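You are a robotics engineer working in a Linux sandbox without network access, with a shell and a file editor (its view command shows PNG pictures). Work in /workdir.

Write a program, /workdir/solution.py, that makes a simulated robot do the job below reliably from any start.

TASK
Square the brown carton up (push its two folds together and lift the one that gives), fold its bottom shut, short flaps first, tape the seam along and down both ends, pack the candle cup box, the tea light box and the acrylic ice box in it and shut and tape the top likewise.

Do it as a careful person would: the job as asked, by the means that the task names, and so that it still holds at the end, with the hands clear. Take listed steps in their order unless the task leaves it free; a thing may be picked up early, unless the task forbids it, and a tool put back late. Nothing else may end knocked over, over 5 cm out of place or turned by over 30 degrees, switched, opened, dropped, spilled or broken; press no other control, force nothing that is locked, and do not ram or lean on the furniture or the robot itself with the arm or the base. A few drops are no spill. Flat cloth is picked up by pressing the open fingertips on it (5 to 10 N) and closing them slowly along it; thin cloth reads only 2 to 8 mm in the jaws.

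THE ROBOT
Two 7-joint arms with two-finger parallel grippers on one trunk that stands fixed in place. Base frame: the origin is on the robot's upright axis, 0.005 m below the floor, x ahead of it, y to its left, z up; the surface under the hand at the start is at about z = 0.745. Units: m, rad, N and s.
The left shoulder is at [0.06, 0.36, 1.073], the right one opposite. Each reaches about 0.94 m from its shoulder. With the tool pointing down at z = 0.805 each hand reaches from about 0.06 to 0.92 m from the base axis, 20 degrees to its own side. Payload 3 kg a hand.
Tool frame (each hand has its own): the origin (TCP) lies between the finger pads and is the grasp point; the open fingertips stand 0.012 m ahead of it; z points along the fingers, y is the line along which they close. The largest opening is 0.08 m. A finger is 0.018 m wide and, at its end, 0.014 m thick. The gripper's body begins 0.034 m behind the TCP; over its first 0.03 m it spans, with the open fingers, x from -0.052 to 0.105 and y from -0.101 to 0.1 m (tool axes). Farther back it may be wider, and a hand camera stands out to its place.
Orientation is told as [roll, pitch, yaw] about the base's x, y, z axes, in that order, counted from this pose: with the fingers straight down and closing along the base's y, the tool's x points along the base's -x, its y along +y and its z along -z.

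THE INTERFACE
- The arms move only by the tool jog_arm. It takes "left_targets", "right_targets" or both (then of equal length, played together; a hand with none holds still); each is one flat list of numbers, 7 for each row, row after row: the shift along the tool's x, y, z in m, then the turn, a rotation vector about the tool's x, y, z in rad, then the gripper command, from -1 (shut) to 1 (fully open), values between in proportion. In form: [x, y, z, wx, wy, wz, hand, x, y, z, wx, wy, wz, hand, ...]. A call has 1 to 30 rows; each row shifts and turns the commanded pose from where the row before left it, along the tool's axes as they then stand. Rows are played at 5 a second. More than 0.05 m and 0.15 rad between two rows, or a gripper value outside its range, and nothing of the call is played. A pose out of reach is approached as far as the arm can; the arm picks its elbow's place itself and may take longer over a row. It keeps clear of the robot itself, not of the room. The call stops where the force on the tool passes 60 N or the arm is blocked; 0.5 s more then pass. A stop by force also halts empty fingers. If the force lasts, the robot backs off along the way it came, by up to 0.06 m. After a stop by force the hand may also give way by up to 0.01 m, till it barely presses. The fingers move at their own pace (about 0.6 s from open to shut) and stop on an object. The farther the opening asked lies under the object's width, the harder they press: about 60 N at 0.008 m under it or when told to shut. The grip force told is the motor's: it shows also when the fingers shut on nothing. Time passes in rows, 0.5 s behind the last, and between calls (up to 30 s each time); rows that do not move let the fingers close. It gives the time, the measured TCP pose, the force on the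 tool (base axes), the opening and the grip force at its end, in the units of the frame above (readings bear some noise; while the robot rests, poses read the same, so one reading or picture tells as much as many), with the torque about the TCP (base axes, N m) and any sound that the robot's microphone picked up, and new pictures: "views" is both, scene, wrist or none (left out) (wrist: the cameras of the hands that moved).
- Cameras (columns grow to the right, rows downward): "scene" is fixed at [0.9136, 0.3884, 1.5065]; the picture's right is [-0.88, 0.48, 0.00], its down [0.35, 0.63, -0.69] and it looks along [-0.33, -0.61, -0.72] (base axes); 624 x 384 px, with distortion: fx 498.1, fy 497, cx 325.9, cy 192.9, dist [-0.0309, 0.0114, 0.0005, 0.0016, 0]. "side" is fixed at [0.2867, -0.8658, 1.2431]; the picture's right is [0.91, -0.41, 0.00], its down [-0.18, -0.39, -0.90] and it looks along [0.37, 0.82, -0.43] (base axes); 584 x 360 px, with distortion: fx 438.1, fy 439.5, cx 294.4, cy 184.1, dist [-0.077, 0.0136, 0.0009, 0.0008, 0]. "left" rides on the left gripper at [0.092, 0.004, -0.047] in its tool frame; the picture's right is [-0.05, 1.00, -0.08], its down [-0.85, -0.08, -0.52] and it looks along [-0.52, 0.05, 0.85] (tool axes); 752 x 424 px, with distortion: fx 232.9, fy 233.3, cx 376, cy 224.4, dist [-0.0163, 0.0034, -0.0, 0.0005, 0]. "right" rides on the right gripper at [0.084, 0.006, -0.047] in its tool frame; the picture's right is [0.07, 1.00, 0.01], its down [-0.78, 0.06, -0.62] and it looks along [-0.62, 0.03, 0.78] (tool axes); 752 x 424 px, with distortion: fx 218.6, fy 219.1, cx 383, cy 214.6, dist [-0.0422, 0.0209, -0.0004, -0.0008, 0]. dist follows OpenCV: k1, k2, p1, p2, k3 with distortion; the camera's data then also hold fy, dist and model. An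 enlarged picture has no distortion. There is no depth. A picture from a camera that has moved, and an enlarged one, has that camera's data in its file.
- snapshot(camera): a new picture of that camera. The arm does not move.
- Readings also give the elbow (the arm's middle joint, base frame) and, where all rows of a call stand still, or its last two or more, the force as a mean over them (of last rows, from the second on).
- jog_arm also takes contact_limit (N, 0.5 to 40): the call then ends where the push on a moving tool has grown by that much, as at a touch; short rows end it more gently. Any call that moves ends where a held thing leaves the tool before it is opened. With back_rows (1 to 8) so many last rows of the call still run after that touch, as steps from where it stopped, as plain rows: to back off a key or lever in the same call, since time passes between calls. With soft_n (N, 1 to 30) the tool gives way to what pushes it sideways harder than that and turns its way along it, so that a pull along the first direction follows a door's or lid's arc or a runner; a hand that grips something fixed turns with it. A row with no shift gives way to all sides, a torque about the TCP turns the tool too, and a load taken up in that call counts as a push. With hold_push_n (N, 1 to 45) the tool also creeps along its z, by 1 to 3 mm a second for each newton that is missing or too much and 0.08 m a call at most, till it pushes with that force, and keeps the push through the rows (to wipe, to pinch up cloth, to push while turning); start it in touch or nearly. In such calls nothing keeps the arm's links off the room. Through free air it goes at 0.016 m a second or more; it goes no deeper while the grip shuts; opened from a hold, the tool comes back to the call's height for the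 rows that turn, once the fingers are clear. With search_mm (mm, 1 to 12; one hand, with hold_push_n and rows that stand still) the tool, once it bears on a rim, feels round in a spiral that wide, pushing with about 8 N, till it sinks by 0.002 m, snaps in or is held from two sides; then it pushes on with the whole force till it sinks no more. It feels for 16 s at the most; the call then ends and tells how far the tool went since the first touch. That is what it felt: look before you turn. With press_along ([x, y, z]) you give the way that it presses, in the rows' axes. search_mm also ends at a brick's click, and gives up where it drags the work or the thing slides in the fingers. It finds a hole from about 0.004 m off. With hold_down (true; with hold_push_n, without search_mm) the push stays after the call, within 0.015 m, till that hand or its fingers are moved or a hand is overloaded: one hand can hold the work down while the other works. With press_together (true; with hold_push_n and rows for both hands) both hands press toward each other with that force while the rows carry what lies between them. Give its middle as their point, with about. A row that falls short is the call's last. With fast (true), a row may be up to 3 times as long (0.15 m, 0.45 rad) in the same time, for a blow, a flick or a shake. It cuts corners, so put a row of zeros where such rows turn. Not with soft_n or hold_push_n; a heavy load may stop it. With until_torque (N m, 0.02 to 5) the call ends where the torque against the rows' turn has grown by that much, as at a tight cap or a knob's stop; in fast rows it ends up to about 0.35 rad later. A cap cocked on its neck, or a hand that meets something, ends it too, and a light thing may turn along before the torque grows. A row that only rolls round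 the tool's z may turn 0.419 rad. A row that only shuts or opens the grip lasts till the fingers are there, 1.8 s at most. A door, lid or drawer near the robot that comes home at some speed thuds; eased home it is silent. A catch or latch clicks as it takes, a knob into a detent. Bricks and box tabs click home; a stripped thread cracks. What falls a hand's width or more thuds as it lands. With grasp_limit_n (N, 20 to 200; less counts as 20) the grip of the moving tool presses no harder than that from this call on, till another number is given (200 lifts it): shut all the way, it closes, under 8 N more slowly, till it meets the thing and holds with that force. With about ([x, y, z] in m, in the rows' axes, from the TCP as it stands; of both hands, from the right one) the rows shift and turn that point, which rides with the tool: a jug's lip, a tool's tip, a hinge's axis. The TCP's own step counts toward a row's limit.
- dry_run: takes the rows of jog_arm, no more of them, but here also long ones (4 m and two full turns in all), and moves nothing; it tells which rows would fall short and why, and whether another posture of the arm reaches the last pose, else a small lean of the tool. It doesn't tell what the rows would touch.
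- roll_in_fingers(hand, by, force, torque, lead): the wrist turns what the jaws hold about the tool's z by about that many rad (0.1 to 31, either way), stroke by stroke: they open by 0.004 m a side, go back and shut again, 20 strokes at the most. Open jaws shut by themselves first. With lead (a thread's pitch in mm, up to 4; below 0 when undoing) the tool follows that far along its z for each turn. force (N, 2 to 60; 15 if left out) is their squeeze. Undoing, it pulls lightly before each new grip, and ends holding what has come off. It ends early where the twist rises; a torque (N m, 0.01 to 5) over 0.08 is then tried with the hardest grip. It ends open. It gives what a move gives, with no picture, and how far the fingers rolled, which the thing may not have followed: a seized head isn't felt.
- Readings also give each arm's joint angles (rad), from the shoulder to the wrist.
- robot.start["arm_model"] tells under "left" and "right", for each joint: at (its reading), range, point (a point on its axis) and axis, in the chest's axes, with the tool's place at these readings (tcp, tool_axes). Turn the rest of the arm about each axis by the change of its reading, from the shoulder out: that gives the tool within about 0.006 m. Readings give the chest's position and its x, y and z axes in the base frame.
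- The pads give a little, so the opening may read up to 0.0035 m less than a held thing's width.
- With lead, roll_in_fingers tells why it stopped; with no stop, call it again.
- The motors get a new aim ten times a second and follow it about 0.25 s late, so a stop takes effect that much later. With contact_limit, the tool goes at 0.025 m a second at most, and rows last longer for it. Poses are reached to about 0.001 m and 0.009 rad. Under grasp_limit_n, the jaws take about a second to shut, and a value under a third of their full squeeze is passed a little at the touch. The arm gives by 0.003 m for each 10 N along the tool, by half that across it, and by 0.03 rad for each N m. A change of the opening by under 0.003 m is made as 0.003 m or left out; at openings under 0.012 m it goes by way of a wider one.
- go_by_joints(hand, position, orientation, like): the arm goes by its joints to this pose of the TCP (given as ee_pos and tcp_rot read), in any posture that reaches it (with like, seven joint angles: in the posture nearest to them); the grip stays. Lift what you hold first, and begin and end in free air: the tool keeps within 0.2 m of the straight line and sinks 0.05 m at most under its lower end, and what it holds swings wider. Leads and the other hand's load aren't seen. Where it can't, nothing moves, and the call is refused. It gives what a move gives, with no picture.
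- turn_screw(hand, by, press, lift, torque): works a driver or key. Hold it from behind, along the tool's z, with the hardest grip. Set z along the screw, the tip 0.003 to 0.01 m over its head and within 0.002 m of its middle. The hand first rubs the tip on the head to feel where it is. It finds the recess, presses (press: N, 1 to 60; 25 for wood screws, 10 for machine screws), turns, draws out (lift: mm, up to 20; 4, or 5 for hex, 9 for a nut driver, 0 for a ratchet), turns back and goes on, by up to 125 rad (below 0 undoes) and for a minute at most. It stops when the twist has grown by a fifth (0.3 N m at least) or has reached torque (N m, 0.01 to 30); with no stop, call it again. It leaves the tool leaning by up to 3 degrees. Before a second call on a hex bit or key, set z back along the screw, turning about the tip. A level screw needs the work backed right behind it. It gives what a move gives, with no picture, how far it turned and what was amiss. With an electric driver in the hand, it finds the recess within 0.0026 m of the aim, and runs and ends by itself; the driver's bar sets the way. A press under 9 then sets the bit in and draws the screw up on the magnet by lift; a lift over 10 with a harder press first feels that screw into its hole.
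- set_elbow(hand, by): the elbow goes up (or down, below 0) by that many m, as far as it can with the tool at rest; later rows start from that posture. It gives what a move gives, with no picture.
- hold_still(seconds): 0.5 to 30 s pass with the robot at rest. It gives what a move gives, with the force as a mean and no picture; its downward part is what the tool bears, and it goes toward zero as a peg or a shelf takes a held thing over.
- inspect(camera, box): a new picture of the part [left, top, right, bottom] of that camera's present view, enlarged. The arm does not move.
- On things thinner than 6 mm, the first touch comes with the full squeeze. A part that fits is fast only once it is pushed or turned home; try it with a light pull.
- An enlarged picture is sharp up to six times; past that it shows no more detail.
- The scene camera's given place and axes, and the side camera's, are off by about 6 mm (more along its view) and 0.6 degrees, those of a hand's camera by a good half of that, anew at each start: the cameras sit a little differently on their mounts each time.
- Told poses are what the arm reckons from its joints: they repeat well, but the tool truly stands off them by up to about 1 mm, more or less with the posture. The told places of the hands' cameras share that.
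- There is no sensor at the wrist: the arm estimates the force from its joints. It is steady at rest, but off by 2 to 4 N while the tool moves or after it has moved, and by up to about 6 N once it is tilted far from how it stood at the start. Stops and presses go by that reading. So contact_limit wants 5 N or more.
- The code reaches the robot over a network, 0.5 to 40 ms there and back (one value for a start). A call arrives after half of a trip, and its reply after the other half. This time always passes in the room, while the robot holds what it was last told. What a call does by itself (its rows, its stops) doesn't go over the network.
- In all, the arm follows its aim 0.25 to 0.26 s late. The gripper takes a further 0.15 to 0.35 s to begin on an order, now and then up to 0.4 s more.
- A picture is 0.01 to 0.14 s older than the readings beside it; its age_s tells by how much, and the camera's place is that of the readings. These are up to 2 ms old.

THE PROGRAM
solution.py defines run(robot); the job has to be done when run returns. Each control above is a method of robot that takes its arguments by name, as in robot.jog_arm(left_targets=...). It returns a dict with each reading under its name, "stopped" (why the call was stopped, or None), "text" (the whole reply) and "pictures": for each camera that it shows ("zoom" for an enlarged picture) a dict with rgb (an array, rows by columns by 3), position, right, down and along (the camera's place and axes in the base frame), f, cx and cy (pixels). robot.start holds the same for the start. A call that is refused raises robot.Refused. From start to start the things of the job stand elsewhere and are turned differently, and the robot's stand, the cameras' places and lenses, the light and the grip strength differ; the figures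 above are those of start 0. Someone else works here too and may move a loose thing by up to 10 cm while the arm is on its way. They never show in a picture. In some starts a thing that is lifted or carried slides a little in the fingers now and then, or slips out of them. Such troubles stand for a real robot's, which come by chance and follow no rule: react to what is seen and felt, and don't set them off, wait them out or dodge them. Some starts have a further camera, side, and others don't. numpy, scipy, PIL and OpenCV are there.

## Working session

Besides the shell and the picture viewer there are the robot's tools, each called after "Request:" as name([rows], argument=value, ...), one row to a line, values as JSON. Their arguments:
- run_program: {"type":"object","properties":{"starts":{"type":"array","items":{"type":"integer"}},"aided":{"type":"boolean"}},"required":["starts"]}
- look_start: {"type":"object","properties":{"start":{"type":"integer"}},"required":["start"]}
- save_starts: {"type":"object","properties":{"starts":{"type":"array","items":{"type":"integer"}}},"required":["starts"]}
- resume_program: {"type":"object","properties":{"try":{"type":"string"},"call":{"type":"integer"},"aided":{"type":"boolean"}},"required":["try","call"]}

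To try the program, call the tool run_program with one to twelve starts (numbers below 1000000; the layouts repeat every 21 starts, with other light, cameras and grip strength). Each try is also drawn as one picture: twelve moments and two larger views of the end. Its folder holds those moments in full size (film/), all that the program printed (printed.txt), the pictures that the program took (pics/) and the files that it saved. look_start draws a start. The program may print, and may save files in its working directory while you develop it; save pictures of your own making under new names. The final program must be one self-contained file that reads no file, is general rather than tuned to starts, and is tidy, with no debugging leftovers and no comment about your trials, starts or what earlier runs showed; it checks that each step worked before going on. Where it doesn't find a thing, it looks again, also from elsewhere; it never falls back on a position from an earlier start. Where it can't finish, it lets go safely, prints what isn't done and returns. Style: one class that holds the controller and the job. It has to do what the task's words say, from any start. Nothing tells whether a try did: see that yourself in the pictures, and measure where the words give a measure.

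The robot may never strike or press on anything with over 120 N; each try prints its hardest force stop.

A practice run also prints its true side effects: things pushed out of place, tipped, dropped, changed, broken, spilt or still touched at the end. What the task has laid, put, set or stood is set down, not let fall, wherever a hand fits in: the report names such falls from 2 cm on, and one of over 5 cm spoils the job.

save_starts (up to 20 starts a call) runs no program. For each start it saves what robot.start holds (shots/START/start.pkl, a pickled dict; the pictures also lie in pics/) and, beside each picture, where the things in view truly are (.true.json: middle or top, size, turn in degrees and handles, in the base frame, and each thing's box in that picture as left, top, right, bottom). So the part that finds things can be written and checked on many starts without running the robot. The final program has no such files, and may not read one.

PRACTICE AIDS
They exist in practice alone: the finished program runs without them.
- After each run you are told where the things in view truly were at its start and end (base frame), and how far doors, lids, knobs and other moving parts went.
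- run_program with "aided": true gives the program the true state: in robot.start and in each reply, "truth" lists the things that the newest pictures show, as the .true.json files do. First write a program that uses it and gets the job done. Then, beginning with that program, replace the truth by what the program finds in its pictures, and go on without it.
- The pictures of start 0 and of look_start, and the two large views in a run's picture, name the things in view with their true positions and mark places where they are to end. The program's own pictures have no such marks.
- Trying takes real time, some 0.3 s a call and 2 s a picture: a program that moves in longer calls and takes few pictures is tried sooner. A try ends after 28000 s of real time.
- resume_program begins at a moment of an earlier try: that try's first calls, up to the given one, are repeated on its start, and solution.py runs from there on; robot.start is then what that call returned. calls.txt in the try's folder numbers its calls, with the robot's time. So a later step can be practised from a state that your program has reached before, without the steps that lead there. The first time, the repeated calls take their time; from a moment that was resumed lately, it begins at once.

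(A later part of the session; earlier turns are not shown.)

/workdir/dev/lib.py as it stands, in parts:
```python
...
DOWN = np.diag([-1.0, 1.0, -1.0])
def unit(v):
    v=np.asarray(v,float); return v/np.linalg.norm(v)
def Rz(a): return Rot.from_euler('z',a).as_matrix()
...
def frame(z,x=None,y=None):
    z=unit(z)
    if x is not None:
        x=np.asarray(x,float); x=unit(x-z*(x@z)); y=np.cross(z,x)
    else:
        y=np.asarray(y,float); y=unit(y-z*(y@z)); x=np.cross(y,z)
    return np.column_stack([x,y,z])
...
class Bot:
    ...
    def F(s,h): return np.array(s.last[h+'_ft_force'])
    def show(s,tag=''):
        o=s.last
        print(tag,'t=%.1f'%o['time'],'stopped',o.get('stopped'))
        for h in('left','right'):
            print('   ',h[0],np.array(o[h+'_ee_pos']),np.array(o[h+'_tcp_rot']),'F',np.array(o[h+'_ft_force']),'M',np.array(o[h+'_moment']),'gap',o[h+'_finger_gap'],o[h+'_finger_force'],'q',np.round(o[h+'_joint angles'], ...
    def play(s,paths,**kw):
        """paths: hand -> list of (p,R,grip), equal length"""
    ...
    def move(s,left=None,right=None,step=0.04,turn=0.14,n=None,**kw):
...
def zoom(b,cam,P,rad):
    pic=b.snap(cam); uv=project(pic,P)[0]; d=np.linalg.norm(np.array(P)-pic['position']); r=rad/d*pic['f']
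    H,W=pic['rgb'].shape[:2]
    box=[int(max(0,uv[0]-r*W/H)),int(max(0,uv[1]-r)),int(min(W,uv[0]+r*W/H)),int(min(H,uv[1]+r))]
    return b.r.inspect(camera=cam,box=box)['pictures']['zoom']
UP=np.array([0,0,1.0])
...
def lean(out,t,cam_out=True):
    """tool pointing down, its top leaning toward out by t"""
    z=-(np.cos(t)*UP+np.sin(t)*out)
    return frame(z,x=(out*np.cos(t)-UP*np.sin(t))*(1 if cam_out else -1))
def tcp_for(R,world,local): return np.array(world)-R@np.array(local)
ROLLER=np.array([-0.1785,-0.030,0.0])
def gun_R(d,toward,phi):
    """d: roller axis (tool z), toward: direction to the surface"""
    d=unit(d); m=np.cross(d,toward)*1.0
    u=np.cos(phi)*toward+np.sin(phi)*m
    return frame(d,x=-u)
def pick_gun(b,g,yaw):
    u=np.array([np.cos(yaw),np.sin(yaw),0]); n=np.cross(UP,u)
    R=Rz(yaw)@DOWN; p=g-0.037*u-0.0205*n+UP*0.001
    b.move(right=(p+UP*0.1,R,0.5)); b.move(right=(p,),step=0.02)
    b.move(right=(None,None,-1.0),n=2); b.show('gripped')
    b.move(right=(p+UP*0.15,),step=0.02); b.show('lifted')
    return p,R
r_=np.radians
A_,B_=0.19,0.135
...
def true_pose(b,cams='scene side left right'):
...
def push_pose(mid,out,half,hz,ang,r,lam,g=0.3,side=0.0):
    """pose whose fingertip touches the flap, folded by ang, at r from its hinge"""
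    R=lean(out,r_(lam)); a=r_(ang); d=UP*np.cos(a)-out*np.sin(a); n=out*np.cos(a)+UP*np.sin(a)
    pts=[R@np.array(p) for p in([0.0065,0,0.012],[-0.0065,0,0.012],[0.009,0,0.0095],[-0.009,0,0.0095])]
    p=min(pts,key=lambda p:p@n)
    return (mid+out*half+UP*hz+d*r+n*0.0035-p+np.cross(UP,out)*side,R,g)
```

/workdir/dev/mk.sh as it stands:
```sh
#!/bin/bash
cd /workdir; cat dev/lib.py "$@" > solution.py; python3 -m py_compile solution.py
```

View /workdir/tmp/a.png

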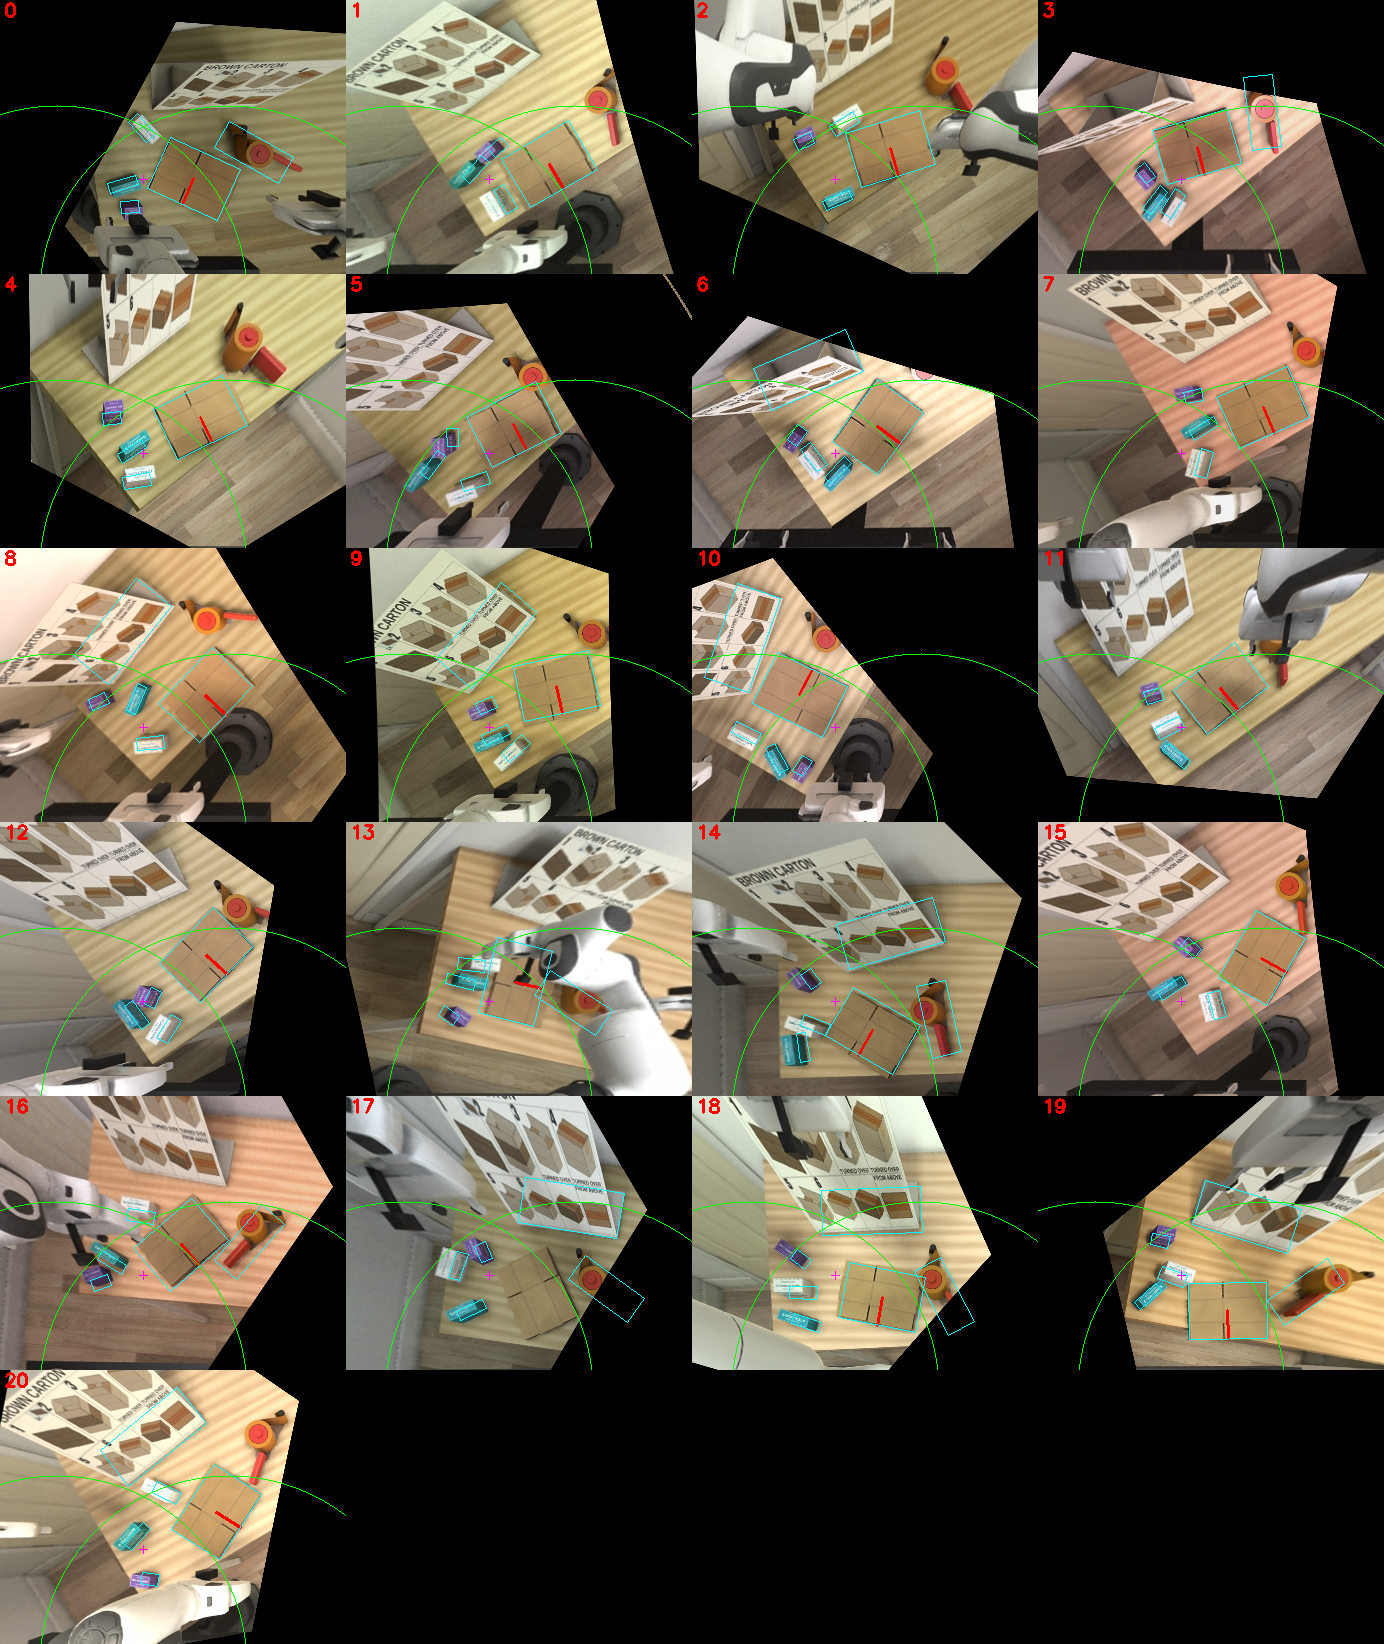

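View /workdir/runs/025_start0/film.png

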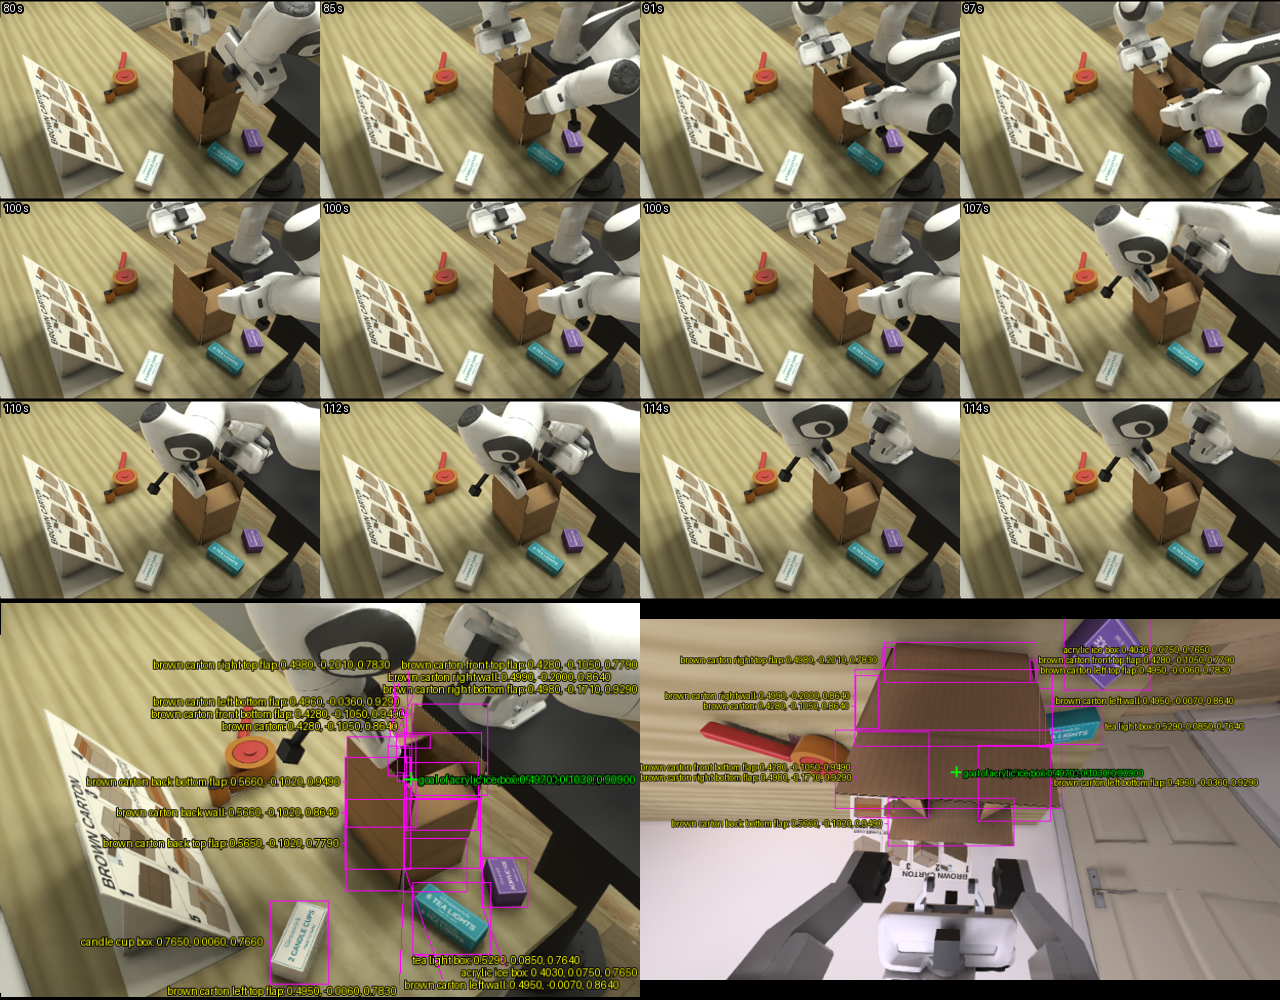

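```bash
cd /workdir && cut -c1-220 runs/024_start0/printed.txt | head -40; echo; cut -c1-220 runs/023_start0/printed.txt | tail -32
```

```text
   th 89.4 lb=-12 rb=-11 bt=1 ft=1 lt=-1 rt=-1 mid [ 0.498 -0.103  0.864] yaw -90 T [-0. -0. -1.] err 0.001
(0, 0.05, 40) [ 0.5  1.  -0.1] [-0.4 -0.8  0.1]
   th 89.2 lb=2 rb=1 bt=1 ft=1 lt=-1 rt=-1 mid [ 0.498 -0.102  0.864] yaw -89 T [-0. -0. -1.] err 0.001
(30, 0.04, 50) [2.4 3.5 2.2] [ 0.5 -3.8  1.4]
   th 88.8 lb=30 rb=28 bt=1 ft=1 lt=-1 rt=-1 mid [ 0.498 -0.102  0.864] yaw -89 T [-0.  0. -1.] err 0.001
(60, 0.024, 57) [ 1.4 -2.6 12.2] [ 0.1  1.1 15.4]
   th 88.8 lb=55 rb=50 bt=1 ft=1 lt=-1 rt=-1 mid [ 0.498 -0.102  0.864] yaw -89 T [-0. -0. -1.] err 0.001
(90, 0.02, 57) [0.8 0.  7.6] [ 0.1 -0.8  9.8]
   th 88.7 lb=85 rb=82 bt=1 ft=2 lt=-1 rt=-1 mid [ 0.497 -0.102  0.864] yaw -89 T [ 0.  0. -1.] err 0.001
(105, 0.019, 57) [-0.2 -1.6  7.9] [0.1 1.3 8.3]
   th 88.7 lb=96 rb=96 bt=1 ft=2 lt=-1 rt=-1 mid [ 0.497 -0.102  0.864] yaw -89 T [ 0. -0. -1.] err 0.001
(122, 0.018, 55) [ 0.  -2.4  6.6] [0.1 2.4 7.6]
   th 88.7 lb=109 rb=108 bt=1 ft=2 lt=-1 rt=-1 mid [ 0.497 -0.102  0.864] yaw -89 T [-0.  0. -1.] err 0.001
   th 88.6 lb=67 rb=64 ft=2 lt=-1 rt=-1 mid [ 0.497 -0.102  0.864] yaw -89 T [ 0.  0. -1.] err 0.001
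   th 88.6 lb=58 rb=57 ft=2 lt=-1 rt=-1 mid [ 0.497 -0.102  0.864] yaw -89 T [ 0.  0. -1.] err 0.001

   th 38.3 rb=-1 bt=1 ft=1 lt=-1 rt=-1 mid [ 0.394 -0.133  0.864] yaw -109 T [ 0. -0. -1.] err 0.001
pinched t=55.3 stopped None
    l [ 0.4359 -0.0391  0.9586] [-0.166  0.    -1.235] F [0.9 1.8 0.9] M [ 0.41 -0.25 -0.09] gap 0.0032 59.9 q [-0.31  0.4   1.13  2.13 -0.26  0.92 -0.26]
    r [ 0.3536 -0.2271  0.9585] [ 0.169 -0.001 -1.234] F [-1.3 -1.4  0.8] M [-0.29  0.33 -0.08] gap 0.0032 60.0 q [-0.57 -1.26  1.18  2.92  1.24  1.23  0.84]
   th 40.2 lb=-12 rb=-6 bt=1 ft=1 lt=-1 rt=-1 mid [ 0.398 -0.134  0.867] yaw -111 T [ 0.05  0.01 -1.  ] err 0.001
SHORT ['right hand out of reach, approached as far as the arm can: row 3 (row 3: joint 2, 4 at its end (1 is at the shoulder); short by 0.006 m and 0.035 rad)']
40 L [-1.4  0.7  1. ] [ 0.27 -0.46 -0.33] R [ 0.5  0.6 -0.6] [-0.21  0.49  0.11] 0.0032 0.0032
   th 42.2 lb=-26 rb=-22 bt=1 ft=1 lt=-1 rt=-1 mid [ 0.504 -0.1    0.916] yaw -92 T [ 0.03  0.02 -1.  ] err 0.001
90 L [-2.  -5.2 -0.8] [ 0.12 -0.37 -0.36] R [0.9 6.  0.7] [-0.11  0.21  0.02] 0.0032 0.0032
   th 90.7 lb=-26 rb=-25 bt=1 ft=1 lt=-1 rt=-1 mid [ 0.502 -0.098  0.918] yaw -91 T [ 0.01  0.01 -1.  ] err 0.002
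115 L [-0.7 -7.4 -1.6] [ 0.07 -0.38 -0.3 ] R [0.4 6.8 1.1] [-0.11  0.13  0.01] 0.0032 0.0032
   th 115.1 lb=-26 rb=-24 bt=1 ft=1 lt=-1 rt=-1 mid [ 0.501 -0.098  0.918] yaw -91 T [ 0.    0.02 -1.  ] err 0.001
135 L [-1.9 -8.  -1. ] [ 0.35 -0.29 -0.44] R [-0.4  7.   1.6] [-0.05 -0.01 -0.12] 0.0032 0.0032
   th 134.5 lb=-26 rb=-24 bt=1 ft=1 lt=-1 rt=-1 mid [ 0.5   -0.098  0.918] yaw -90 T [-0.01  0.01 -1.  ] err 0.001
155 L [-13.8  -0.6  -1.2] [-0.01  0.84 -1.63] R [12.8  0.3  0.9] [ 0.12 -1.11 -1.45] 0.0061 0.0058
   th 135.0 lb=-22 rb=-22 bt=1 ft=1 lt=-1 rt=-1 mid [ 0.502 -0.101  0.918] yaw -84 T [ 0.02 -0.   -1.  ] err 0.001
168 L [-18.4   5.8  -1. ] [ 0.12  1.04 -1.89] R [18.1 -7.   0.7] [ 0.16 -1.31 -1.91] 0.009 0.009
   th 135.0 lb=-18 rb=-20 bt=1 ft=1 lt=-1 rt=-1 mid [ 0.503 -0.101  0.917] yaw -81 T [ 0.03 -0.01 -1.  ] err 0.001
90 L [-1.1 -2.4 -0.5] [ 0.15 -0.94  0.02] R [1.  3.1 1.2] [-0.1   0.75  0.13] 0.0032 0.0032
   th 90.9 lb=-26 rb=-24 bt=1 ft=1 lt=-1 rt=-1 mid [ 0.501 -0.098  0.919] yaw -91 T [-0.    0.02 -1.  ] err 0.001
   th 89.4 lb=-12 rb=-11 bt=1 ft=1 lt=-1 rt=-1 mid [ 0.498 -0.103  0.864] yaw -90 T [-0. -0. -1.] err 0.001
   th 89.4 lb=-12 rb=-11 bt=1 ft=1 lt=-1 rt=-1 mid [ 0.498 -0.103  0.864] yaw -90 T [-0. -0. -1.] err 0.001
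```

```bash
cd /workdir && cat > dev/e10.py <<'EOF'
def run(robot):
    b=Bot(robot)
    mid,C,th0,fl=true_pose(b,'scene side')
    S=unit([C[0,0],C[1,0],0]); N=np.cross(S,-UP)
    if N[0]<0: N=-N
    b.move(right=([0.45,-0.4,1.05],DOWN,1.0))
    R=frame(-UP,x=-N)
    P=lambda h: mid-N*0.02+UP*(0.046+h+0.012)
    b.move(left=(P(0.12),R,1.0)); b.move(left=(P(0.045),))
    for h in(0.0,-0.02,-0.033,-0.041):
        b.move(left=(P(h),),step=0.008); b.move(left=(None,),n=3); print(h,b.F('left')); true_pose(b,'scene side left')
    b.move(left=(P(0.1),),step=0.02); true_pose(b,'scene side left')
    # turn the carton by a long flap
    Rp=frame(-UP,y=-N) if frame(-UP,y=-N)[1,0]>0 else frame(-UP,y=N)
    p=mid+N*(B_/2+0.00175)+UP*(0.0503+0.05)
    b.move(left=(p+UP*0.06,Rp,0.0)); b.move(left=(p,),step=0.02); b.move(left=(None,None,-1.0),n=2)
    Q=Rz(np.pi/2)
    m2=np.array([0.54,-0.1,mid[2]])
    path=[(mid+(m2-mid)*k/14+Rz(np.pi/2*k/14)@(p-mid)+UP*0.002,Rz(np.pi/2*k/14)@Rp,-1.0) for k in range(1,15)]
    b.play({'left':path}); b.move(left=(b.cmd['left'][0]-UP*0.002,None,0.0),n=2); b.show()
    b.move(left=(b.cmd['left'][0]+UP*0.07,)); true_pose(b,'scene side left')
EOF
dev/mk.sh dev/e10.py
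```

```text
(no output)
```

Request:
resume_program(try="024_start0", call=125, aided=true)

```text
start 0: the program ran to its end; ended at 131 s after 38 calls; force stops 0; side effects: none; picture: runs/026_start0/film.png
truly, at the start (base frame, m): brown carton middle [0.578, -0.151, 0.747], turned -114.0 degrees; candle cup box middle [0.765, 0.006, 0.766], turned -137.0 degrees; brown carton inside top [0.537, -0.133, 0.816], turned -114.0 degrees; tea light box middle [0.529, 0.085, 0.764], turned 107.0 degrees; acrylic ice box middle [0.431, 0.057, 0.765], turned -87.0 degrees; brown carton back top flap middle [0.601, -0.309, 0.755], turned to 0.0 degrees (shut 90.0, open 0.0); brown carton right top flap middle [0.587, -0.333, 0.749], turned to -0.0 degrees (shut 90.0, open 0.0); brown carton back wall middle [0.523, -0.275, 0.755], turned to 178.0 degrees (shut 90.0, open 0.0); brown carton right wall middle [0.512, -0.3, 0.749], turned to 2.0 degrees (shut 90.0, open 0.0); red tape gun middle [0.661, -0.464, 0.774], turned 61.0 degrees; brown carton front top flap middle [0.655, -0.185, 0.747], turned to 0.0 degrees (shut 90.0, open 0.0); brown carton left top flap middle [0.663, -0.158, 0.753], turned to 0.0 degrees (shut 90.0, open 0.0); brown carton back bottom flap middle [0.445, -0.241, 0.755], turned to 0.0 degrees (shut 90.0, open 0.0); brown carton left wall middle [0.589, -0.126, 0.753], turned to 2.0 degrees (shut 90.0, open 0.0); brown carton right bottom flap middle [0.438, -0.267, 0.749], turned to -0.0 degrees (shut 90.0, open 0.0); brown carton front bottom flap middle [0.5, -0.117, 0.747], turned to 0.0 degrees (shut 90.0, open 0.0)
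truly, at the end (base frame, m): brown carton middle [0.541, -0.167, 0.864], turned 1.0 degrees; candle cup box middle [0.765, 0.006, 0.766], turned -137.0 degrees; brown carton inside top [0.54, -0.098, 0.909], turned 1.0 degrees; tea light box middle [0.529, 0.085, 0.764], turned 107.0 degrees; acrylic ice box middle [0.403, 0.075, 0.765], turned -115.0 degrees; brown carton back bottom flap middle [0.545, -0.028, 0.949], turned to -0.8 degrees (shut 90.0, open 0.0); brown carton left bottom flap middle [0.479, -0.101, 0.92], turned to 73.6 degrees (shut 90.0, open 0.0); brown carton right bottom flap middle [0.608, -0.095, 0.923], turned to 68.8 degrees (shut 90.0, open 0.0); brown carton front bottom flap middle [0.541, -0.167, 0.949], turned to 1.1 degrees (shut 90.0, open 0.0); brown carton back wall middle [0.545, -0.029, 0.864], turned to 92.7 degrees (shut 90.0, open 0.0); brown carton left wall middle [0.446, -0.1, 0.864], turned to 87.3 degrees (shut 90.0, open 0.0); brown carton right wall middle [0.64, -0.096, 0.864], turned to 87.3 degrees (shut 90.0, open 0.0); brown carton back top flap middle [0.545, -0.029, 0.779], turned to 0.9 degrees (shut 90.0, open 0.0); brown carton left top flap middle [0.446, -0.1, 0.783], turned to -1.1 degrees (shut 90.0, open 0.0); brown carton right top flap middle [0.641, -0.096, 0.783], turned to -0.9 degrees (shut 90.0, open 0.0); brown carton front top flap middle [0.541, -0.167, 0.779], turned to 1.1 degrees (shut 90.0, open 0.0)
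truly, parts that move: brown carton back top flap turns from 90 (shut) to 0 (open) degrees: 0 at the start, 0 to 1.1 on the way, 0.9 at the end; brown carton right top flap turns from 90 (shut) to 0 (open) degrees: -0 at the start, -0.9 to -0 on the way, -0.9 at the end; brown carton back wall turns from 90 (shut) to 0 (open) degrees: 178 at the start, 91.4 to 178 on the way, 92.7 at the end; brown carton right wall turns from 90 (shut) to 0 (open) degrees: 2 at the start, 2 to 88.6 on the way, 87.3 at the end; brown carton front top flap turns from 90 (shut) to 0 (open) degrees: 0 at the start, 0 to 1.5 on the way, 1.1 at the end; brown carton left top flap turns from 90 (shut) to 0 (open) degrees: 0 at the start, -1.1 to 0 on the way, -1.1 at the end; brown carton back bottom flap turns from 90 (shut) to 0 (open) degrees: 0 at the start, -0.8 to 0.3 on the way, -0.8 at the end; brown carton left wall turns from 90 (shut) to 0 (open) degrees: 2 at the start, 2 to 88.6 on the way, 87.3 at the end
   th 88.6 lb=58 rb=57 ft=2 lt=-1 rt=-1 mid [ 0.497 -0.102  0.864] yaw -89 T [ 0.  0. -1.] err 0.001
0.0 [0.5 1.7 4.9]
   th 88.6 lb=91 rb=91 bt=1 ft=1 lt=-1 rt=-1 mid [ 0.496 -0.109  0.864] yaw -89 T [ 0. -0. -1.] err 0.001
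-0.02 [ 0.  -0.4  8.5]
   th 88.6 lb=118 rb=111 ft=1 lt=-1 rt=-1 mid [ 0.496 -0.109  0.864] yaw -89 T [ 0. -0. -1.] err 0.001
-0.033 [-1.4  1.8 23.7]
   th 88.6 lb=126 rb=117 bt=1 ft=1 lt=-1 rt=-1 mid [ 0.496 -0.109  0.864] yaw -89 T [ 0. -0. -1.] err 0.001
-0.041 [-1.   3.2 33.3]
   th 88.6 fb=1 lb=128 rb=120 bt=1 ft=1 lt=-1 rt=-1 mid [ 0.496 -0.109  0.864] yaw -89 T [ 0. -0. -1.] err 0.001
   th 88.6 fb=2 lb=74 rb=69 bt=1 ft=1 lt=-1 rt=-1 mid [ 0.496 -0.107  0.864] yaw -89 T [ 0. -0. -1.] err 0.001
 t=129.7 stopped None
    l [ 0.5388 -0.0303  0.9647] [ 0.    -0.003  0.014] F [-0.3  1.3 -0.1] M [ 0.04 -0.14  0.1 ] gap 0.0403 0.0 q [-0.1   0.47  0.86  1.91 -0.44  0.96  0.98]
    r [ 0.4501 -0.4007  1.0485] [ 0.006 -0.003  0.   ] F [-1.1 -1.4  0.9] M [0.2  0.03 0.02] gap 0.08 0.0 q [-1.46 -1.19  1.09  2.5   0.98  1.53 -0.9 ]
   th 87.3 bb=-1 fb=1 lb=74 rb=69 bt=1 ft=1 lt=-1 rt=-1 mid [ 0.543 -0.098  0.864] yaw 1 T [ 0. -0. -1.] err 0.001
```

```bash
cd /workdir && tail -2 runs/026_start0/calls.txt && cat > dev/e11.py <<'EOF'
def run(robot):
    b=Bot(robot)
    mid,C,th0,fl=true_pose(b,'scene side')
    S=unit([C[0,0],C[1,0],0]); N=np.cross(UP,S)
    if N[1]<0: N=-N
    def st(tag):
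        b.move(left=(None,),n=3); print(tag,b.F('left'),b.F('right')); true_pose(b,'scene side')
    A=lambda *a: push_pose(mid,N,B_/2,0.0503,*a); Bq=lambda *a: push_pose(mid,-N,B_/2,0.0503,*a)
    p=A(-25,0.055,30)
    b.move(left=(p[0]+UP*0.08,p[1],0.3)); b.move(left=p)
    R=frame(-UP,x=-N); P=lambda h: mid-N*0.03+UP*(0.046+0.0035+h+0.012)
    b.move(right=(P(0.12),R,1.0)); b.move(right=(P(0.04),)); b.move(right=(P(-0.006),),step=0.01); st('hold')
    for a in[(0,0.055,32),(20,0.052,35),(45,0.045,40),(70,0.04,42),(92,0.035,42)]:
        o=b.move(left=A(*a),step=0.008); st(a)
        if o['stopped']: return
    b.move(right=(P(0.12),),step=0.02); st('out')
    p=Bq(-25,0.055,30)
    b.move(right=(p[0]+UP*0.09,p[1],0.3)); b.move(right=p)
    for a in[(0,0.055,32),(20,0.052,35),(45,0.045,38),(70,0.04,38),(92,0.035,38),(100,0.035,38)]:
        o=b.move(right=Bq(*a),step=0.008); st(a)
        if o['stopped']: return
    b.move(left=A(60,0.04,40),right=Bq(60,0.04,38),step=0.008)
    b.move(left=(b.cmd['left'][0]+UP*0.1+N*0.05,),right=(b.cmd['right'][0]+UP*0.1-N*0.05,),step=0.02); st('free')
EOF
dev/mk.sh dev/e11.py
```

```text
162 130.6 s snapshot
163 130.6 s snapshot
```

Request:
resume_program(try="026_start0", call=163, aided=true)

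```text
start 0: the program ran to its end; ended at 174 s after 65 calls; force stops 0; side effects: none; picture: runs/027_start0/film.png
truly, at the start (base frame, m): brown carton middle [0.578, -0.151, 0.747], turned -114.0 degrees; candle cup box middle [0.765, 0.006, 0.766], turned -137.0 degrees; brown carton inside top [0.537, -0.133, 0.816], turned -114.0 degrees; tea light box middle [0.529, 0.085, 0.764], turned 107.0 degrees; acrylic ice box middle [0.431, 0.057, 0.765], turned -87.0 degrees; brown carton back top flap middle [0.601, -0.309, 0.755], turned to 0.0 degrees (shut 90.0, open 0.0); brown carton right top flap middle [0.587, -0.333, 0.749], turned to -0.0 degrees (shut 90.0, open 0.0); brown carton back wall middle [0.523, -0.275, 0.755], turned to 178.0 degrees (shut 90.0, open 0.0); brown carton right wall middle [0.512, -0.3, 0.749], turned to 2.0 degrees (shut 90.0, open 0.0); red tape gun middle [0.661, -0.464, 0.774], turned 61.0 degrees; brown carton front top flap middle [0.655, -0.185, 0.747], turned to 0.0 degrees (shut 90.0, open 0.0); brown carton left top flap middle [0.663, -0.158, 0.753], turned to 0.0 degrees (shut 90.0, open 0.0); brown carton back bottom flap middle [0.445, -0.241, 0.755], turned to 0.0 degrees (shut 90.0, open 0.0); brown carton left wall middle [0.589, -0.126, 0.753], turned to 2.0 degrees (shut 90.0, open 0.0); brown carton right bottom flap middle [0.438, -0.267, 0.749], turned to -0.0 degrees (shut 90.0, open 0.0); brown carton front bottom flap middle [0.5, -0.117, 0.747], turned to 0.0 degrees (shut 90.0, open 0.0)
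truly, at the end (base frame, m): brown carton middle [0.546, -0.218, 0.864], turned 1.0 degrees; candle cup box middle [0.765, 0.006, 0.766], turned -137.0 degrees; brown carton inside top [0.544, -0.149, 0.909], turned 1.0 degrees; tea light box middle [0.529, 0.085, 0.764], turned 107.0 degrees; acrylic ice box middle [0.403, 0.075, 0.765], turned -115.0 degrees; brown carton front bottom flap middle [0.546, -0.217, 0.949], turned to 1.4 degrees (shut 90.0, open 0.0); brown carton back bottom flap middle [0.548, -0.08, 0.949], turned to 0.7 degrees (shut 90.0, open 0.0); brown carton left bottom flap middle [0.483, -0.151, 0.92], turned to 73.6 degrees (shut 90.0, open 0.0); brown carton right bottom flap middle [0.612, -0.147, 0.923], turned to 69.0 degrees (shut 90.0, open 0.0); brown carton back wall middle [0.548, -0.079, 0.864], turned to 92.2 degrees (shut 90.0, open 0.0); brown carton left wall middle [0.45, -0.15, 0.864], turned to 87.8 degrees (shut 90.0, open 0.0); brown carton right wall middle [0.644, -0.147, 0.864], turned to 87.8 degrees (shut 90.0, open 0.0); brown carton front top flap middle [0.546, -0.218, 0.779], turned to 0.4 degrees (shut 90.0, open 0.0); brown carton back top flap middle [0.548, -0.08, 0.779], turned to 0.3 degrees (shut 90.0, open 0.0); brown carton left top flap middle [0.449, -0.15, 0.783], turned to -1.1 degrees (shut 90.0, open 0.0); brown carton right top flap middle [0.644, -0.147, 0.783], turned to -0.9 degrees (shut 90.0, open 0.0)
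truly, parts that move: brown carton back top flap turns from 90 (shut) to 0 (open) degrees: 0 at the start, -0.3 to 1.1 on the way, 0.3 at the end; brown carton right top flap turns from 90 (shut) to 0 (open) degrees: -0 at the start, -0.9 to -0 on the way, -0.9 at the end; brown carton back wall turns from 90 (shut) to 0 (open) degrees: 178 at the start, 91.4 to 178 on the way, 92.2 at the end; brown carton right wall turns from 90 (shut) to 0 (open) degrees: 2 at the start, 2 to 88.6 on the way, 87.8 at the end; brown carton front top flap turns from 90 (shut) to 0 (open) degrees: 0 at the start, 0 to 2.7 on the way, 0.4 at the end; brown carton left top flap turns from 90 (shut) to 0 (open) degrees: 0 at the start, -1.1 to 0 on the way, -1.1 at the end; brown carton back bottom flap turns from 90 (shut) to 0 (open) degrees: 0 at the start, -1.2 to 12.3 on the way, 0.7 at the end; brown carton left wall turns from 90 (shut) to 0 (open) degrees: 2 at the start, 2 to 88.6 on the way, 87.8 at the end
   th 87.3 bb=-1 fb=1 lb=74 rb=69 bt=1 ft=1 lt=-1 rt=-1 mid [ 0.543 -0.098  0.864] yaw 1 T [ 0. -0. -1.] err 0.001
hold [ 0.  -0.2  0.1] [ 0.1 -1.1  3.8]
   th 87.2 bb=-1 fb=1 lb=96 rb=97 bt=1 ft=1 lt=-1 rt=-1 mid [ 0.545 -0.098  0.864] yaw 1 T [ 0.  0. -1.] err 0.001
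(0, 0.055, 32) [-0.4 -0.4  0.5] [ 0.  -1.6  3.5]
   th 87.2 bb=1 fb=1 lb=97 rb=97 bt=1 ft=1 lt=-1 rt=-1 mid [ 0.545 -0.098  0.864] yaw 1 T [ 0.  0. -1.] err 0.001
(20, 0.052, 35) [0.3 3.8 1.4] [ 0.9 -4.2  3.6]
   th 87.1 bb=11 fb=1 lb=98 rb=98 bt=1 ft=2 lt=-1 rt=-1 mid [ 0.545 -0.104  0.866] yaw 1 T [-0.    0.03 -1.  ] err 0.001
(45, 0.045, 40) [0.7 4.1 0.5] [ 1.1 -3.5  3. ]
   th 87.1 bb=7 fb=1 lb=97 rb=96 bt=1 ft=3 lt=-1 rt=-1 mid [ 0.545 -0.127  0.864] yaw 1 T [-0.  0. -1.] err 0.001
(70, 0.04, 42) [ 1.1 10.5  0.7] [ 0.8 -8.1  3.4]
   th 87.1 bb=2 fb=6 lb=96 rb=95 ft=3 lt=-1 rt=-1 mid [ 0.546 -0.145  0.864] yaw 1 T [-0.  0. -1.] err 0.001
(92, 0.035, 42) [1.  6.8 0.7] [ 1.  -5.8  3.4]
   th 87.1 fb=8 lb=96 rb=95 ft=3 lt=-1 rt=-1 mid [ 0.546 -0.145  0.864] yaw 1 T [-0. -0. -1.] err 0.001
out [1.  0.6 1.2] [-0.6 -0.5  0.1]
   th 87.2 bb=-1 fb=1 lb=80 rb=69 ft=2 lt=-1 rt=-1 mid [ 0.544 -0.149  0.864] yaw 1 T [ 0. -0. -1.] err 0.001
(0, 0.055, 32) [ 0.6 -0.4 -1.2] [-0.1  0.2  1.4]
   th 87.2 bb=-1 lb=74 rb=69 ft=2 lt=-1 rt=-1 mid [ 0.545 -0.159  0.864] yaw 1 T [ 0. -0. -1.] err 0.001
(20, 0.052, 35) [ 0.  -1.  -0.6] [-0.5  0.3  0.9]
   th 87.2 bb=-1 lb=74 rb=69 ft=2 lt=-1 rt=-1 mid [ 0.545 -0.159  0.864] yaw 1 T [ 0. -0. -1.] err 0.001
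(45, 0.045, 38) [ 0.   0.2 -0.3] [-0.4 -0.6  1.4]
   th 87.2 bb=-1 lb=74 rb=69 ft=2 lt=-1 rt=-1 mid [ 0.545 -0.159  0.864] yaw 1 T [ 0. -0. -1.] err 0.001
(70, 0.04, 38) [-0.1  1.7 -0.9] [ 0.7 -2.7  4.2]
   th 87.5 fb=2 lb=76 rb=76 bt=1 lt=-1 rt=-1 mid [ 0.548 -0.149  0.864] yaw 4 T [ 0. -0. -1.] err 0.001
(92, 0.035, 38) [ 0.1  1.3 -0.9] [ 0.2 -1.   5.9]
   th 87.9 fb=8 lb=88 rb=88 bt=1 lt=-1 rt=-1 mid [ 0.548 -0.149  0.864] yaw 4 T [ 0.  0. -1.] err 0.001
(100, 0.035, 38) [-0.2  2.7 -0.4] [ 0.  -3.2 12.1]
   th 88.0 fb=9 lb=91 rb=90 bt=1 lt=-1 rt=-1 mid [ 0.548 -0.148  0.864] yaw 3 T [-0.  0. -1.] err 0.001
free [-0.1  0.3  0.1] [0.3 0.  0.4]
   th 87.8 fb=1 lb=74 rb=69 lt=-1 rt=-1 mid [ 0.547 -0.149  0.864] yaw 1 T [-0.  0. -1.] err 0.001
```

```bash
cd /workdir && cat > dev/e11.py <<'EOF'
def run(robot):
    b=Bot(robot)
    mid,C,th0,fl=true_pose(b,'scene side')
    S=unit([C[0,0],C[1,0],0]); N=np.cross(UP,S)
    if N[1]<0: N=-N
    def st(tag):
        b.move(left=(None,),n=3); print(tag,b.F('left'),b.F('right'),end=''); true_pose(b,'scene side')
    A=lambda *a: push_pose(mid,N,B_/2,0.0503,*a); Bq=lambda *a: push_pose(mid,-N,B_/2,0.0503,*a)
    p=A(-25,0.055,30)
    b.move(left=(p[0]+UP*0.08,p[1],0.3)); b.move(left=p)
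    R=frame(-UP,x=-N); P=lambda h: mid-N*0.032+UP*(0.046+0.0035+h+0.012)
    b.move(right=(P(0.12),R,1.0)); b.move(right=(P(0.04),)); b.move(right=(P(-0.032),),step=0.01); st('hold')
    for a,h in[((0,0.058,32),-0.032),((20,0.055,35),-0.032),((33,0.052,38),-0.032),((45,0.05,40),-0.012),((70,0.042,42),-0.006),((92,0.035,42),-0.006),((98,0.035,42),-0.006)]:
        o=b.move(left=A(*a),right=(P(h),),step=0.008)
        if a[0]in(20,33,45,98): st(a)
        if o['stopped']: return
    b.move(right=(P(0.12),),step=0.02); st('out')
    p=Bq(-25,0.055,30)
    b.move(right=(p[0]+UP*0.09,p[1],0.3)); b.move(right=p)
    for a in[(0,0.058,32),(20,0.055,35),(45,0.048,38),(70,0.04,38),(92,0.035,38),(98,0.035,38)]:
        o=b.move(right=Bq(*a),step=0.008)
        if a[0]in(20,45,98): st(a)
        if o['stopped']: return
    b.move(left=A(60,0.04,40),right=Bq(60,0.04,38),step=0.008)
    b.move(left=(b.cmd['left'][0]+UP*0.1+N*0.05,),right=(b.cmd['right'][0]+UP*0.1-N*0.05,),step=0.02); st('free')
EOF
dev/mk.sh dev/e11.py
```

```text
(no output)
```

Request:
resume_program(try="026_start0", call=163, aided=true)

```text
start 0: the program ran to its end; ended at 173 s after 55 calls; force stops 0; side effects: none; picture: runs/028_start0/film.png
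truly, at the start (base frame, m): brown carton middle [0.578, -0.151, 0.747], turned -114.0 degrees; candle cup box middle [0.765, 0.006, 0.766], turned -137.0 degrees; brown carton inside top [0.537, -0.133, 0.816], turned -114.0 degrees; tea light box middle [0.529, 0.085, 0.764], turned 107.0 degrees; acrylic ice box middle [0.431, 0.057, 0.765], turned -87.0 degrees; brown carton back top flap middle [0.601, -0.309, 0.755], turned to 0.0 degrees (shut 90.0, open 0.0); brown carton right top flap middle [0.587, -0.333, 0.749], turned to -0.0 degrees (shut 90.0, open 0.0); brown carton back wall middle [0.523, -0.275, 0.755], turned to 178.0 degrees (shut 90.0, open 0.0); brown carton right wall middle [0.512, -0.3, 0.749], turned to 2.0 degrees (shut 90.0, open 0.0); red tape gun middle [0.661, -0.464, 0.774], turned 61.0 degrees; brown carton front top flap middle [0.655, -0.185, 0.747], turned to 0.0 degrees (shut 90.0, open 0.0); brown carton left top flap middle [0.663, -0.158, 0.753], turned to 0.0 degrees (shut 90.0, open 0.0); brown carton back bottom flap middle [0.445, -0.241, 0.755], turned to 0.0 degrees (shut 90.0, open 0.0); brown carton left wall middle [0.589, -0.126, 0.753], turned to 2.0 degrees (shut 90.0, open 0.0); brown carton right bottom flap middle [0.438, -0.267, 0.749], turned to -0.0 degrees (shut 90.0, open 0.0); brown carton front bottom flap middle [0.5, -0.117, 0.747], turned to 0.0 degrees (shut 90.0, open 0.0)
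truly, at the end (base frame, m): brown carton middle [0.543, -0.171, 0.864], turned 1.0 degrees; candle cup box middle [0.765, 0.006, 0.766], turned -137.0 degrees; brown carton inside top [0.542, -0.102, 0.909], turned 1.0 degrees; tea light box middle [0.529, 0.085, 0.764], turned 107.0 degrees; acrylic ice box middle [0.403, 0.075, 0.765], turned -115.0 degrees; brown carton front bottom flap middle [0.543, -0.145, 0.937], turned to 48.6 degrees (shut 90.0, open 0.0); brown carton back bottom flap middle [0.548, -0.06, 0.935], turned to 52.9 degrees (shut 90.0, open 0.0); brown carton left bottom flap middle [0.483, -0.105, 0.912], turned to 88.5 degrees (shut 90.0, open 0.0); brown carton right bottom flap middle [0.607, -0.099, 0.912], turned to 88.6 degrees (shut 90.0, open 0.0); brown carton back wall middle [0.547, -0.033, 0.864], turned to 92.9 degrees (shut 90.0, open 0.0); brown carton left wall middle [0.448, -0.104, 0.864], turned to 87.1 degrees (shut 90.0, open 0.0); brown carton right wall middle [0.642, -0.1, 0.864], turned to 87.1 degrees (shut 90.0, open 0.0); brown carton front top flap middle [0.543, -0.171, 0.779], turned to 0.9 degrees (shut 90.0, open 0.0); brown carton back top flap middle [0.547, -0.034, 0.779], turned to 1.6 degrees (shut 90.0, open 0.0); brown carton left top flap middle [0.448, -0.104, 0.783], turned to -1.1 degrees (shut 90.0, open 0.0); brown carton right top flap middle [0.642, -0.1, 0.783], turned to -0.9 degrees (shut 90.0, open 0.0)
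truly, parts that move: brown carton back top flap turns from 90 (shut) to 0 (open) degrees: 0 at the start, -5.1 to 5.4 on the way, 1.6 at the end; brown carton right top flap turns from 90 (shut) to 0 (open) degrees: -0 at the start, -0.9 to -0 on the way, -0.9 at the end; brown carton back wall turns from 90 (shut) to 0 (open) degrees: 178 at the start, 92.7 to 178 on the way, 92.9 at the end; brown carton right wall turns from 90 (shut) to 0 (open) degrees: 2 at the start, 2 to 87.3 on the way, 87.1 at the end; brown carton front top flap turns from 90 (shut) to 0 (open) degrees: 0 at the start, 0 to 6 on the way, 0.9 at the end; brown carton left top flap turns from 90 (shut) to 0 (open) degrees: 0 at the start, -1.1 to 0 on the way, -1.1 at the end; brown carton back bottom flap turns from 90 (shut) to 0 (open) degrees: 0 at the start, -0.8 to 90.6 on the way, 52.9 at the end; brown carton left wall turns from 90 (shut) to 0 (open) degrees: 2 at the start, 2 to 87.3 on the way, 87.1 at the end
   th 87.3 bb=-1 fb=1 lb=74 rb=69 bt=1 ft=1 lt=-1 rt=-1 mid [ 0.543 -0.098  0.864] yaw 1 T [ 0. -0. -1.] err 0.001
hold [ 0.1 -0.5  0. ] [-1.5 -1.3 10.4]   th 87.2 bb=-1 fb=1 lb=124 rb=124 bt=1 lt=-1 rt=-1 mid [ 0.545 -0.098  0.864] yaw 1 T [ 0.  0. -1.] err 0.001
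SHORT ['left hand out of reach, approached as far as the arm can: row 4 (row 4: the arm would meet the other arm; short by 0.006 m and 0.017 rad)']
(20, 0.055, 35) [-0.6  5.6  1.4] [-1.9 -5.2 14.6]   th 86.7 bb=14 fb=4 lb=126 rb=126 ft=1 lt=-1 rt=-1 mid [ 0.545 -0.101  0.865] yaw 1 T [ 0.    0.02 -1.  ] err 0.001
(33, 0.052, 38) [0.3 5.6 3.6] [-1.9 -4.9 13.6]   th 86.6 bb=24 fb=6 lb=126 rb=125 ft=5 lt=-1 rt=-1 mid [ 0.545 -0.104  0.864] yaw 1 T [ 0.    0.01 -1.  ] err 0.001
(45, 0.05, 40) [-0.9  2.2  8.4] [-1.2  0.   1.4]   th 87.0 bb=33 fb=1 lb=109 rb=108 bt=-1 ft=6 lt=-1 rt=-1 mid [ 0.545 -0.108  0.864] yaw 1 T [ 0.  0. -1.] err 0.001
(98, 0.035, 42) [ 0.3  3.7 13.2] [-0.5 -2.5  2.4]   th 87.2 bb=91 fb=1 lb=101 rb=100 bt=2 ft=3 lt=-1 rt=-1 mid [ 0.546 -0.104  0.864] yaw 1 T [ 0.  0. -1.] err 0.001
out [ 0.5  0.8 13.5] [-0.3  0.7  0. ]   th 87.1 bb=90 fb=1 lb=90 rb=90 bt=1 ft=3 lt=-1 rt=-1 mid [ 0.546 -0.105  0.864] yaw 1 T [ 0.  0. -1.] err 0.001
(20, 0.055, 35) [-1.8  5.  13.2] [ 0.4 -5.2  2.4]   th 87.1 bb=90 fb=26 lb=90 rb=90 bt=3 ft=1 lt=-1 rt=-1 mid [ 0.546 -0.103  0.864] yaw 1 T [ 0. -0. -1.] err 0.001
(45, 0.048, 38) [ 0.  1. 13.] [2.9 0.7 7.7]   th 87.1 bb=90 fb=52 lb=90 rb=90 bt=1 ft=3 lt=-1 rt=-1 mid [ 0.547 -0.105  0.864] yaw 1 T [ 0. -0. -1.] err 0.001
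(98, 0.035, 38) [ 0.4  5.7 12.5] [-4.7 -6.  27. ]   th 87.1 bb=90 fb=90 lb=90 rb=90 bt=3 ft=1 lt=-1 rt=-1 mid [ 0.547 -0.103  0.864] yaw 1 T [ 0.  0. -1.] err 0.001
free [ 0.3 -0.3  0.1] [0.8 1.2 0.7]   th 87.1 bb=53 fb=49 lb=88 rb=89 bt=2 ft=1 lt=-1 rt=-1 mid [ 0.545 -0.102  0.864] yaw 1 T [-0. -0. -1.] err 0.001
```

```bash
cd /workdir && tail -1 runs/028_start0/calls.txt && cat > dev/e12.py <<'EOF'
def run(robot):
    b=Bot(robot)
    mid,C,th0,fl=true_pose(b,'scene side')
    S=unit([C[0,0],C[1,0],0]); S*=np.sign(S[0]); N=np.cross(UP,S); top=mid[2]+0.0538
    g=b.truth['red tape gun']; pick_gun(b,np.array(g['centre']),r_(g['yaw']))
    RL=lean(-S,r_(20)); tip=np.array([0,0,0.012]); P=lambda h: tcp_for(RL,mid-S*0.07+UP*(0.0538+h+0.002),tip)
    b.move(left=(P(0.09),RL,0.4)); b.move(left=(P(0.04),)); b.move(left=(P(-0.007),),step=0.01); b.move(left=(None,),n=3); print(b.F('left')); true_pose(b,'scene side')
    def at(x,z,a):
        R=gun_R(N,-UP,r_(a)); return (mid+S*x+UP*z-R@ROLLER,R)
    b.move(right=(np.array([0.62,-0.3,1.1]),at(0,0,45)[1])); b.move(right=at(0.14,0.01,55)); b.show()
    zoom(b,'scene',mid+S*0.1+UP*0.05,0.1)
EOF
dev/mk.sh dev/e12.py
```

```text
218 173.4 s snapshot
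```

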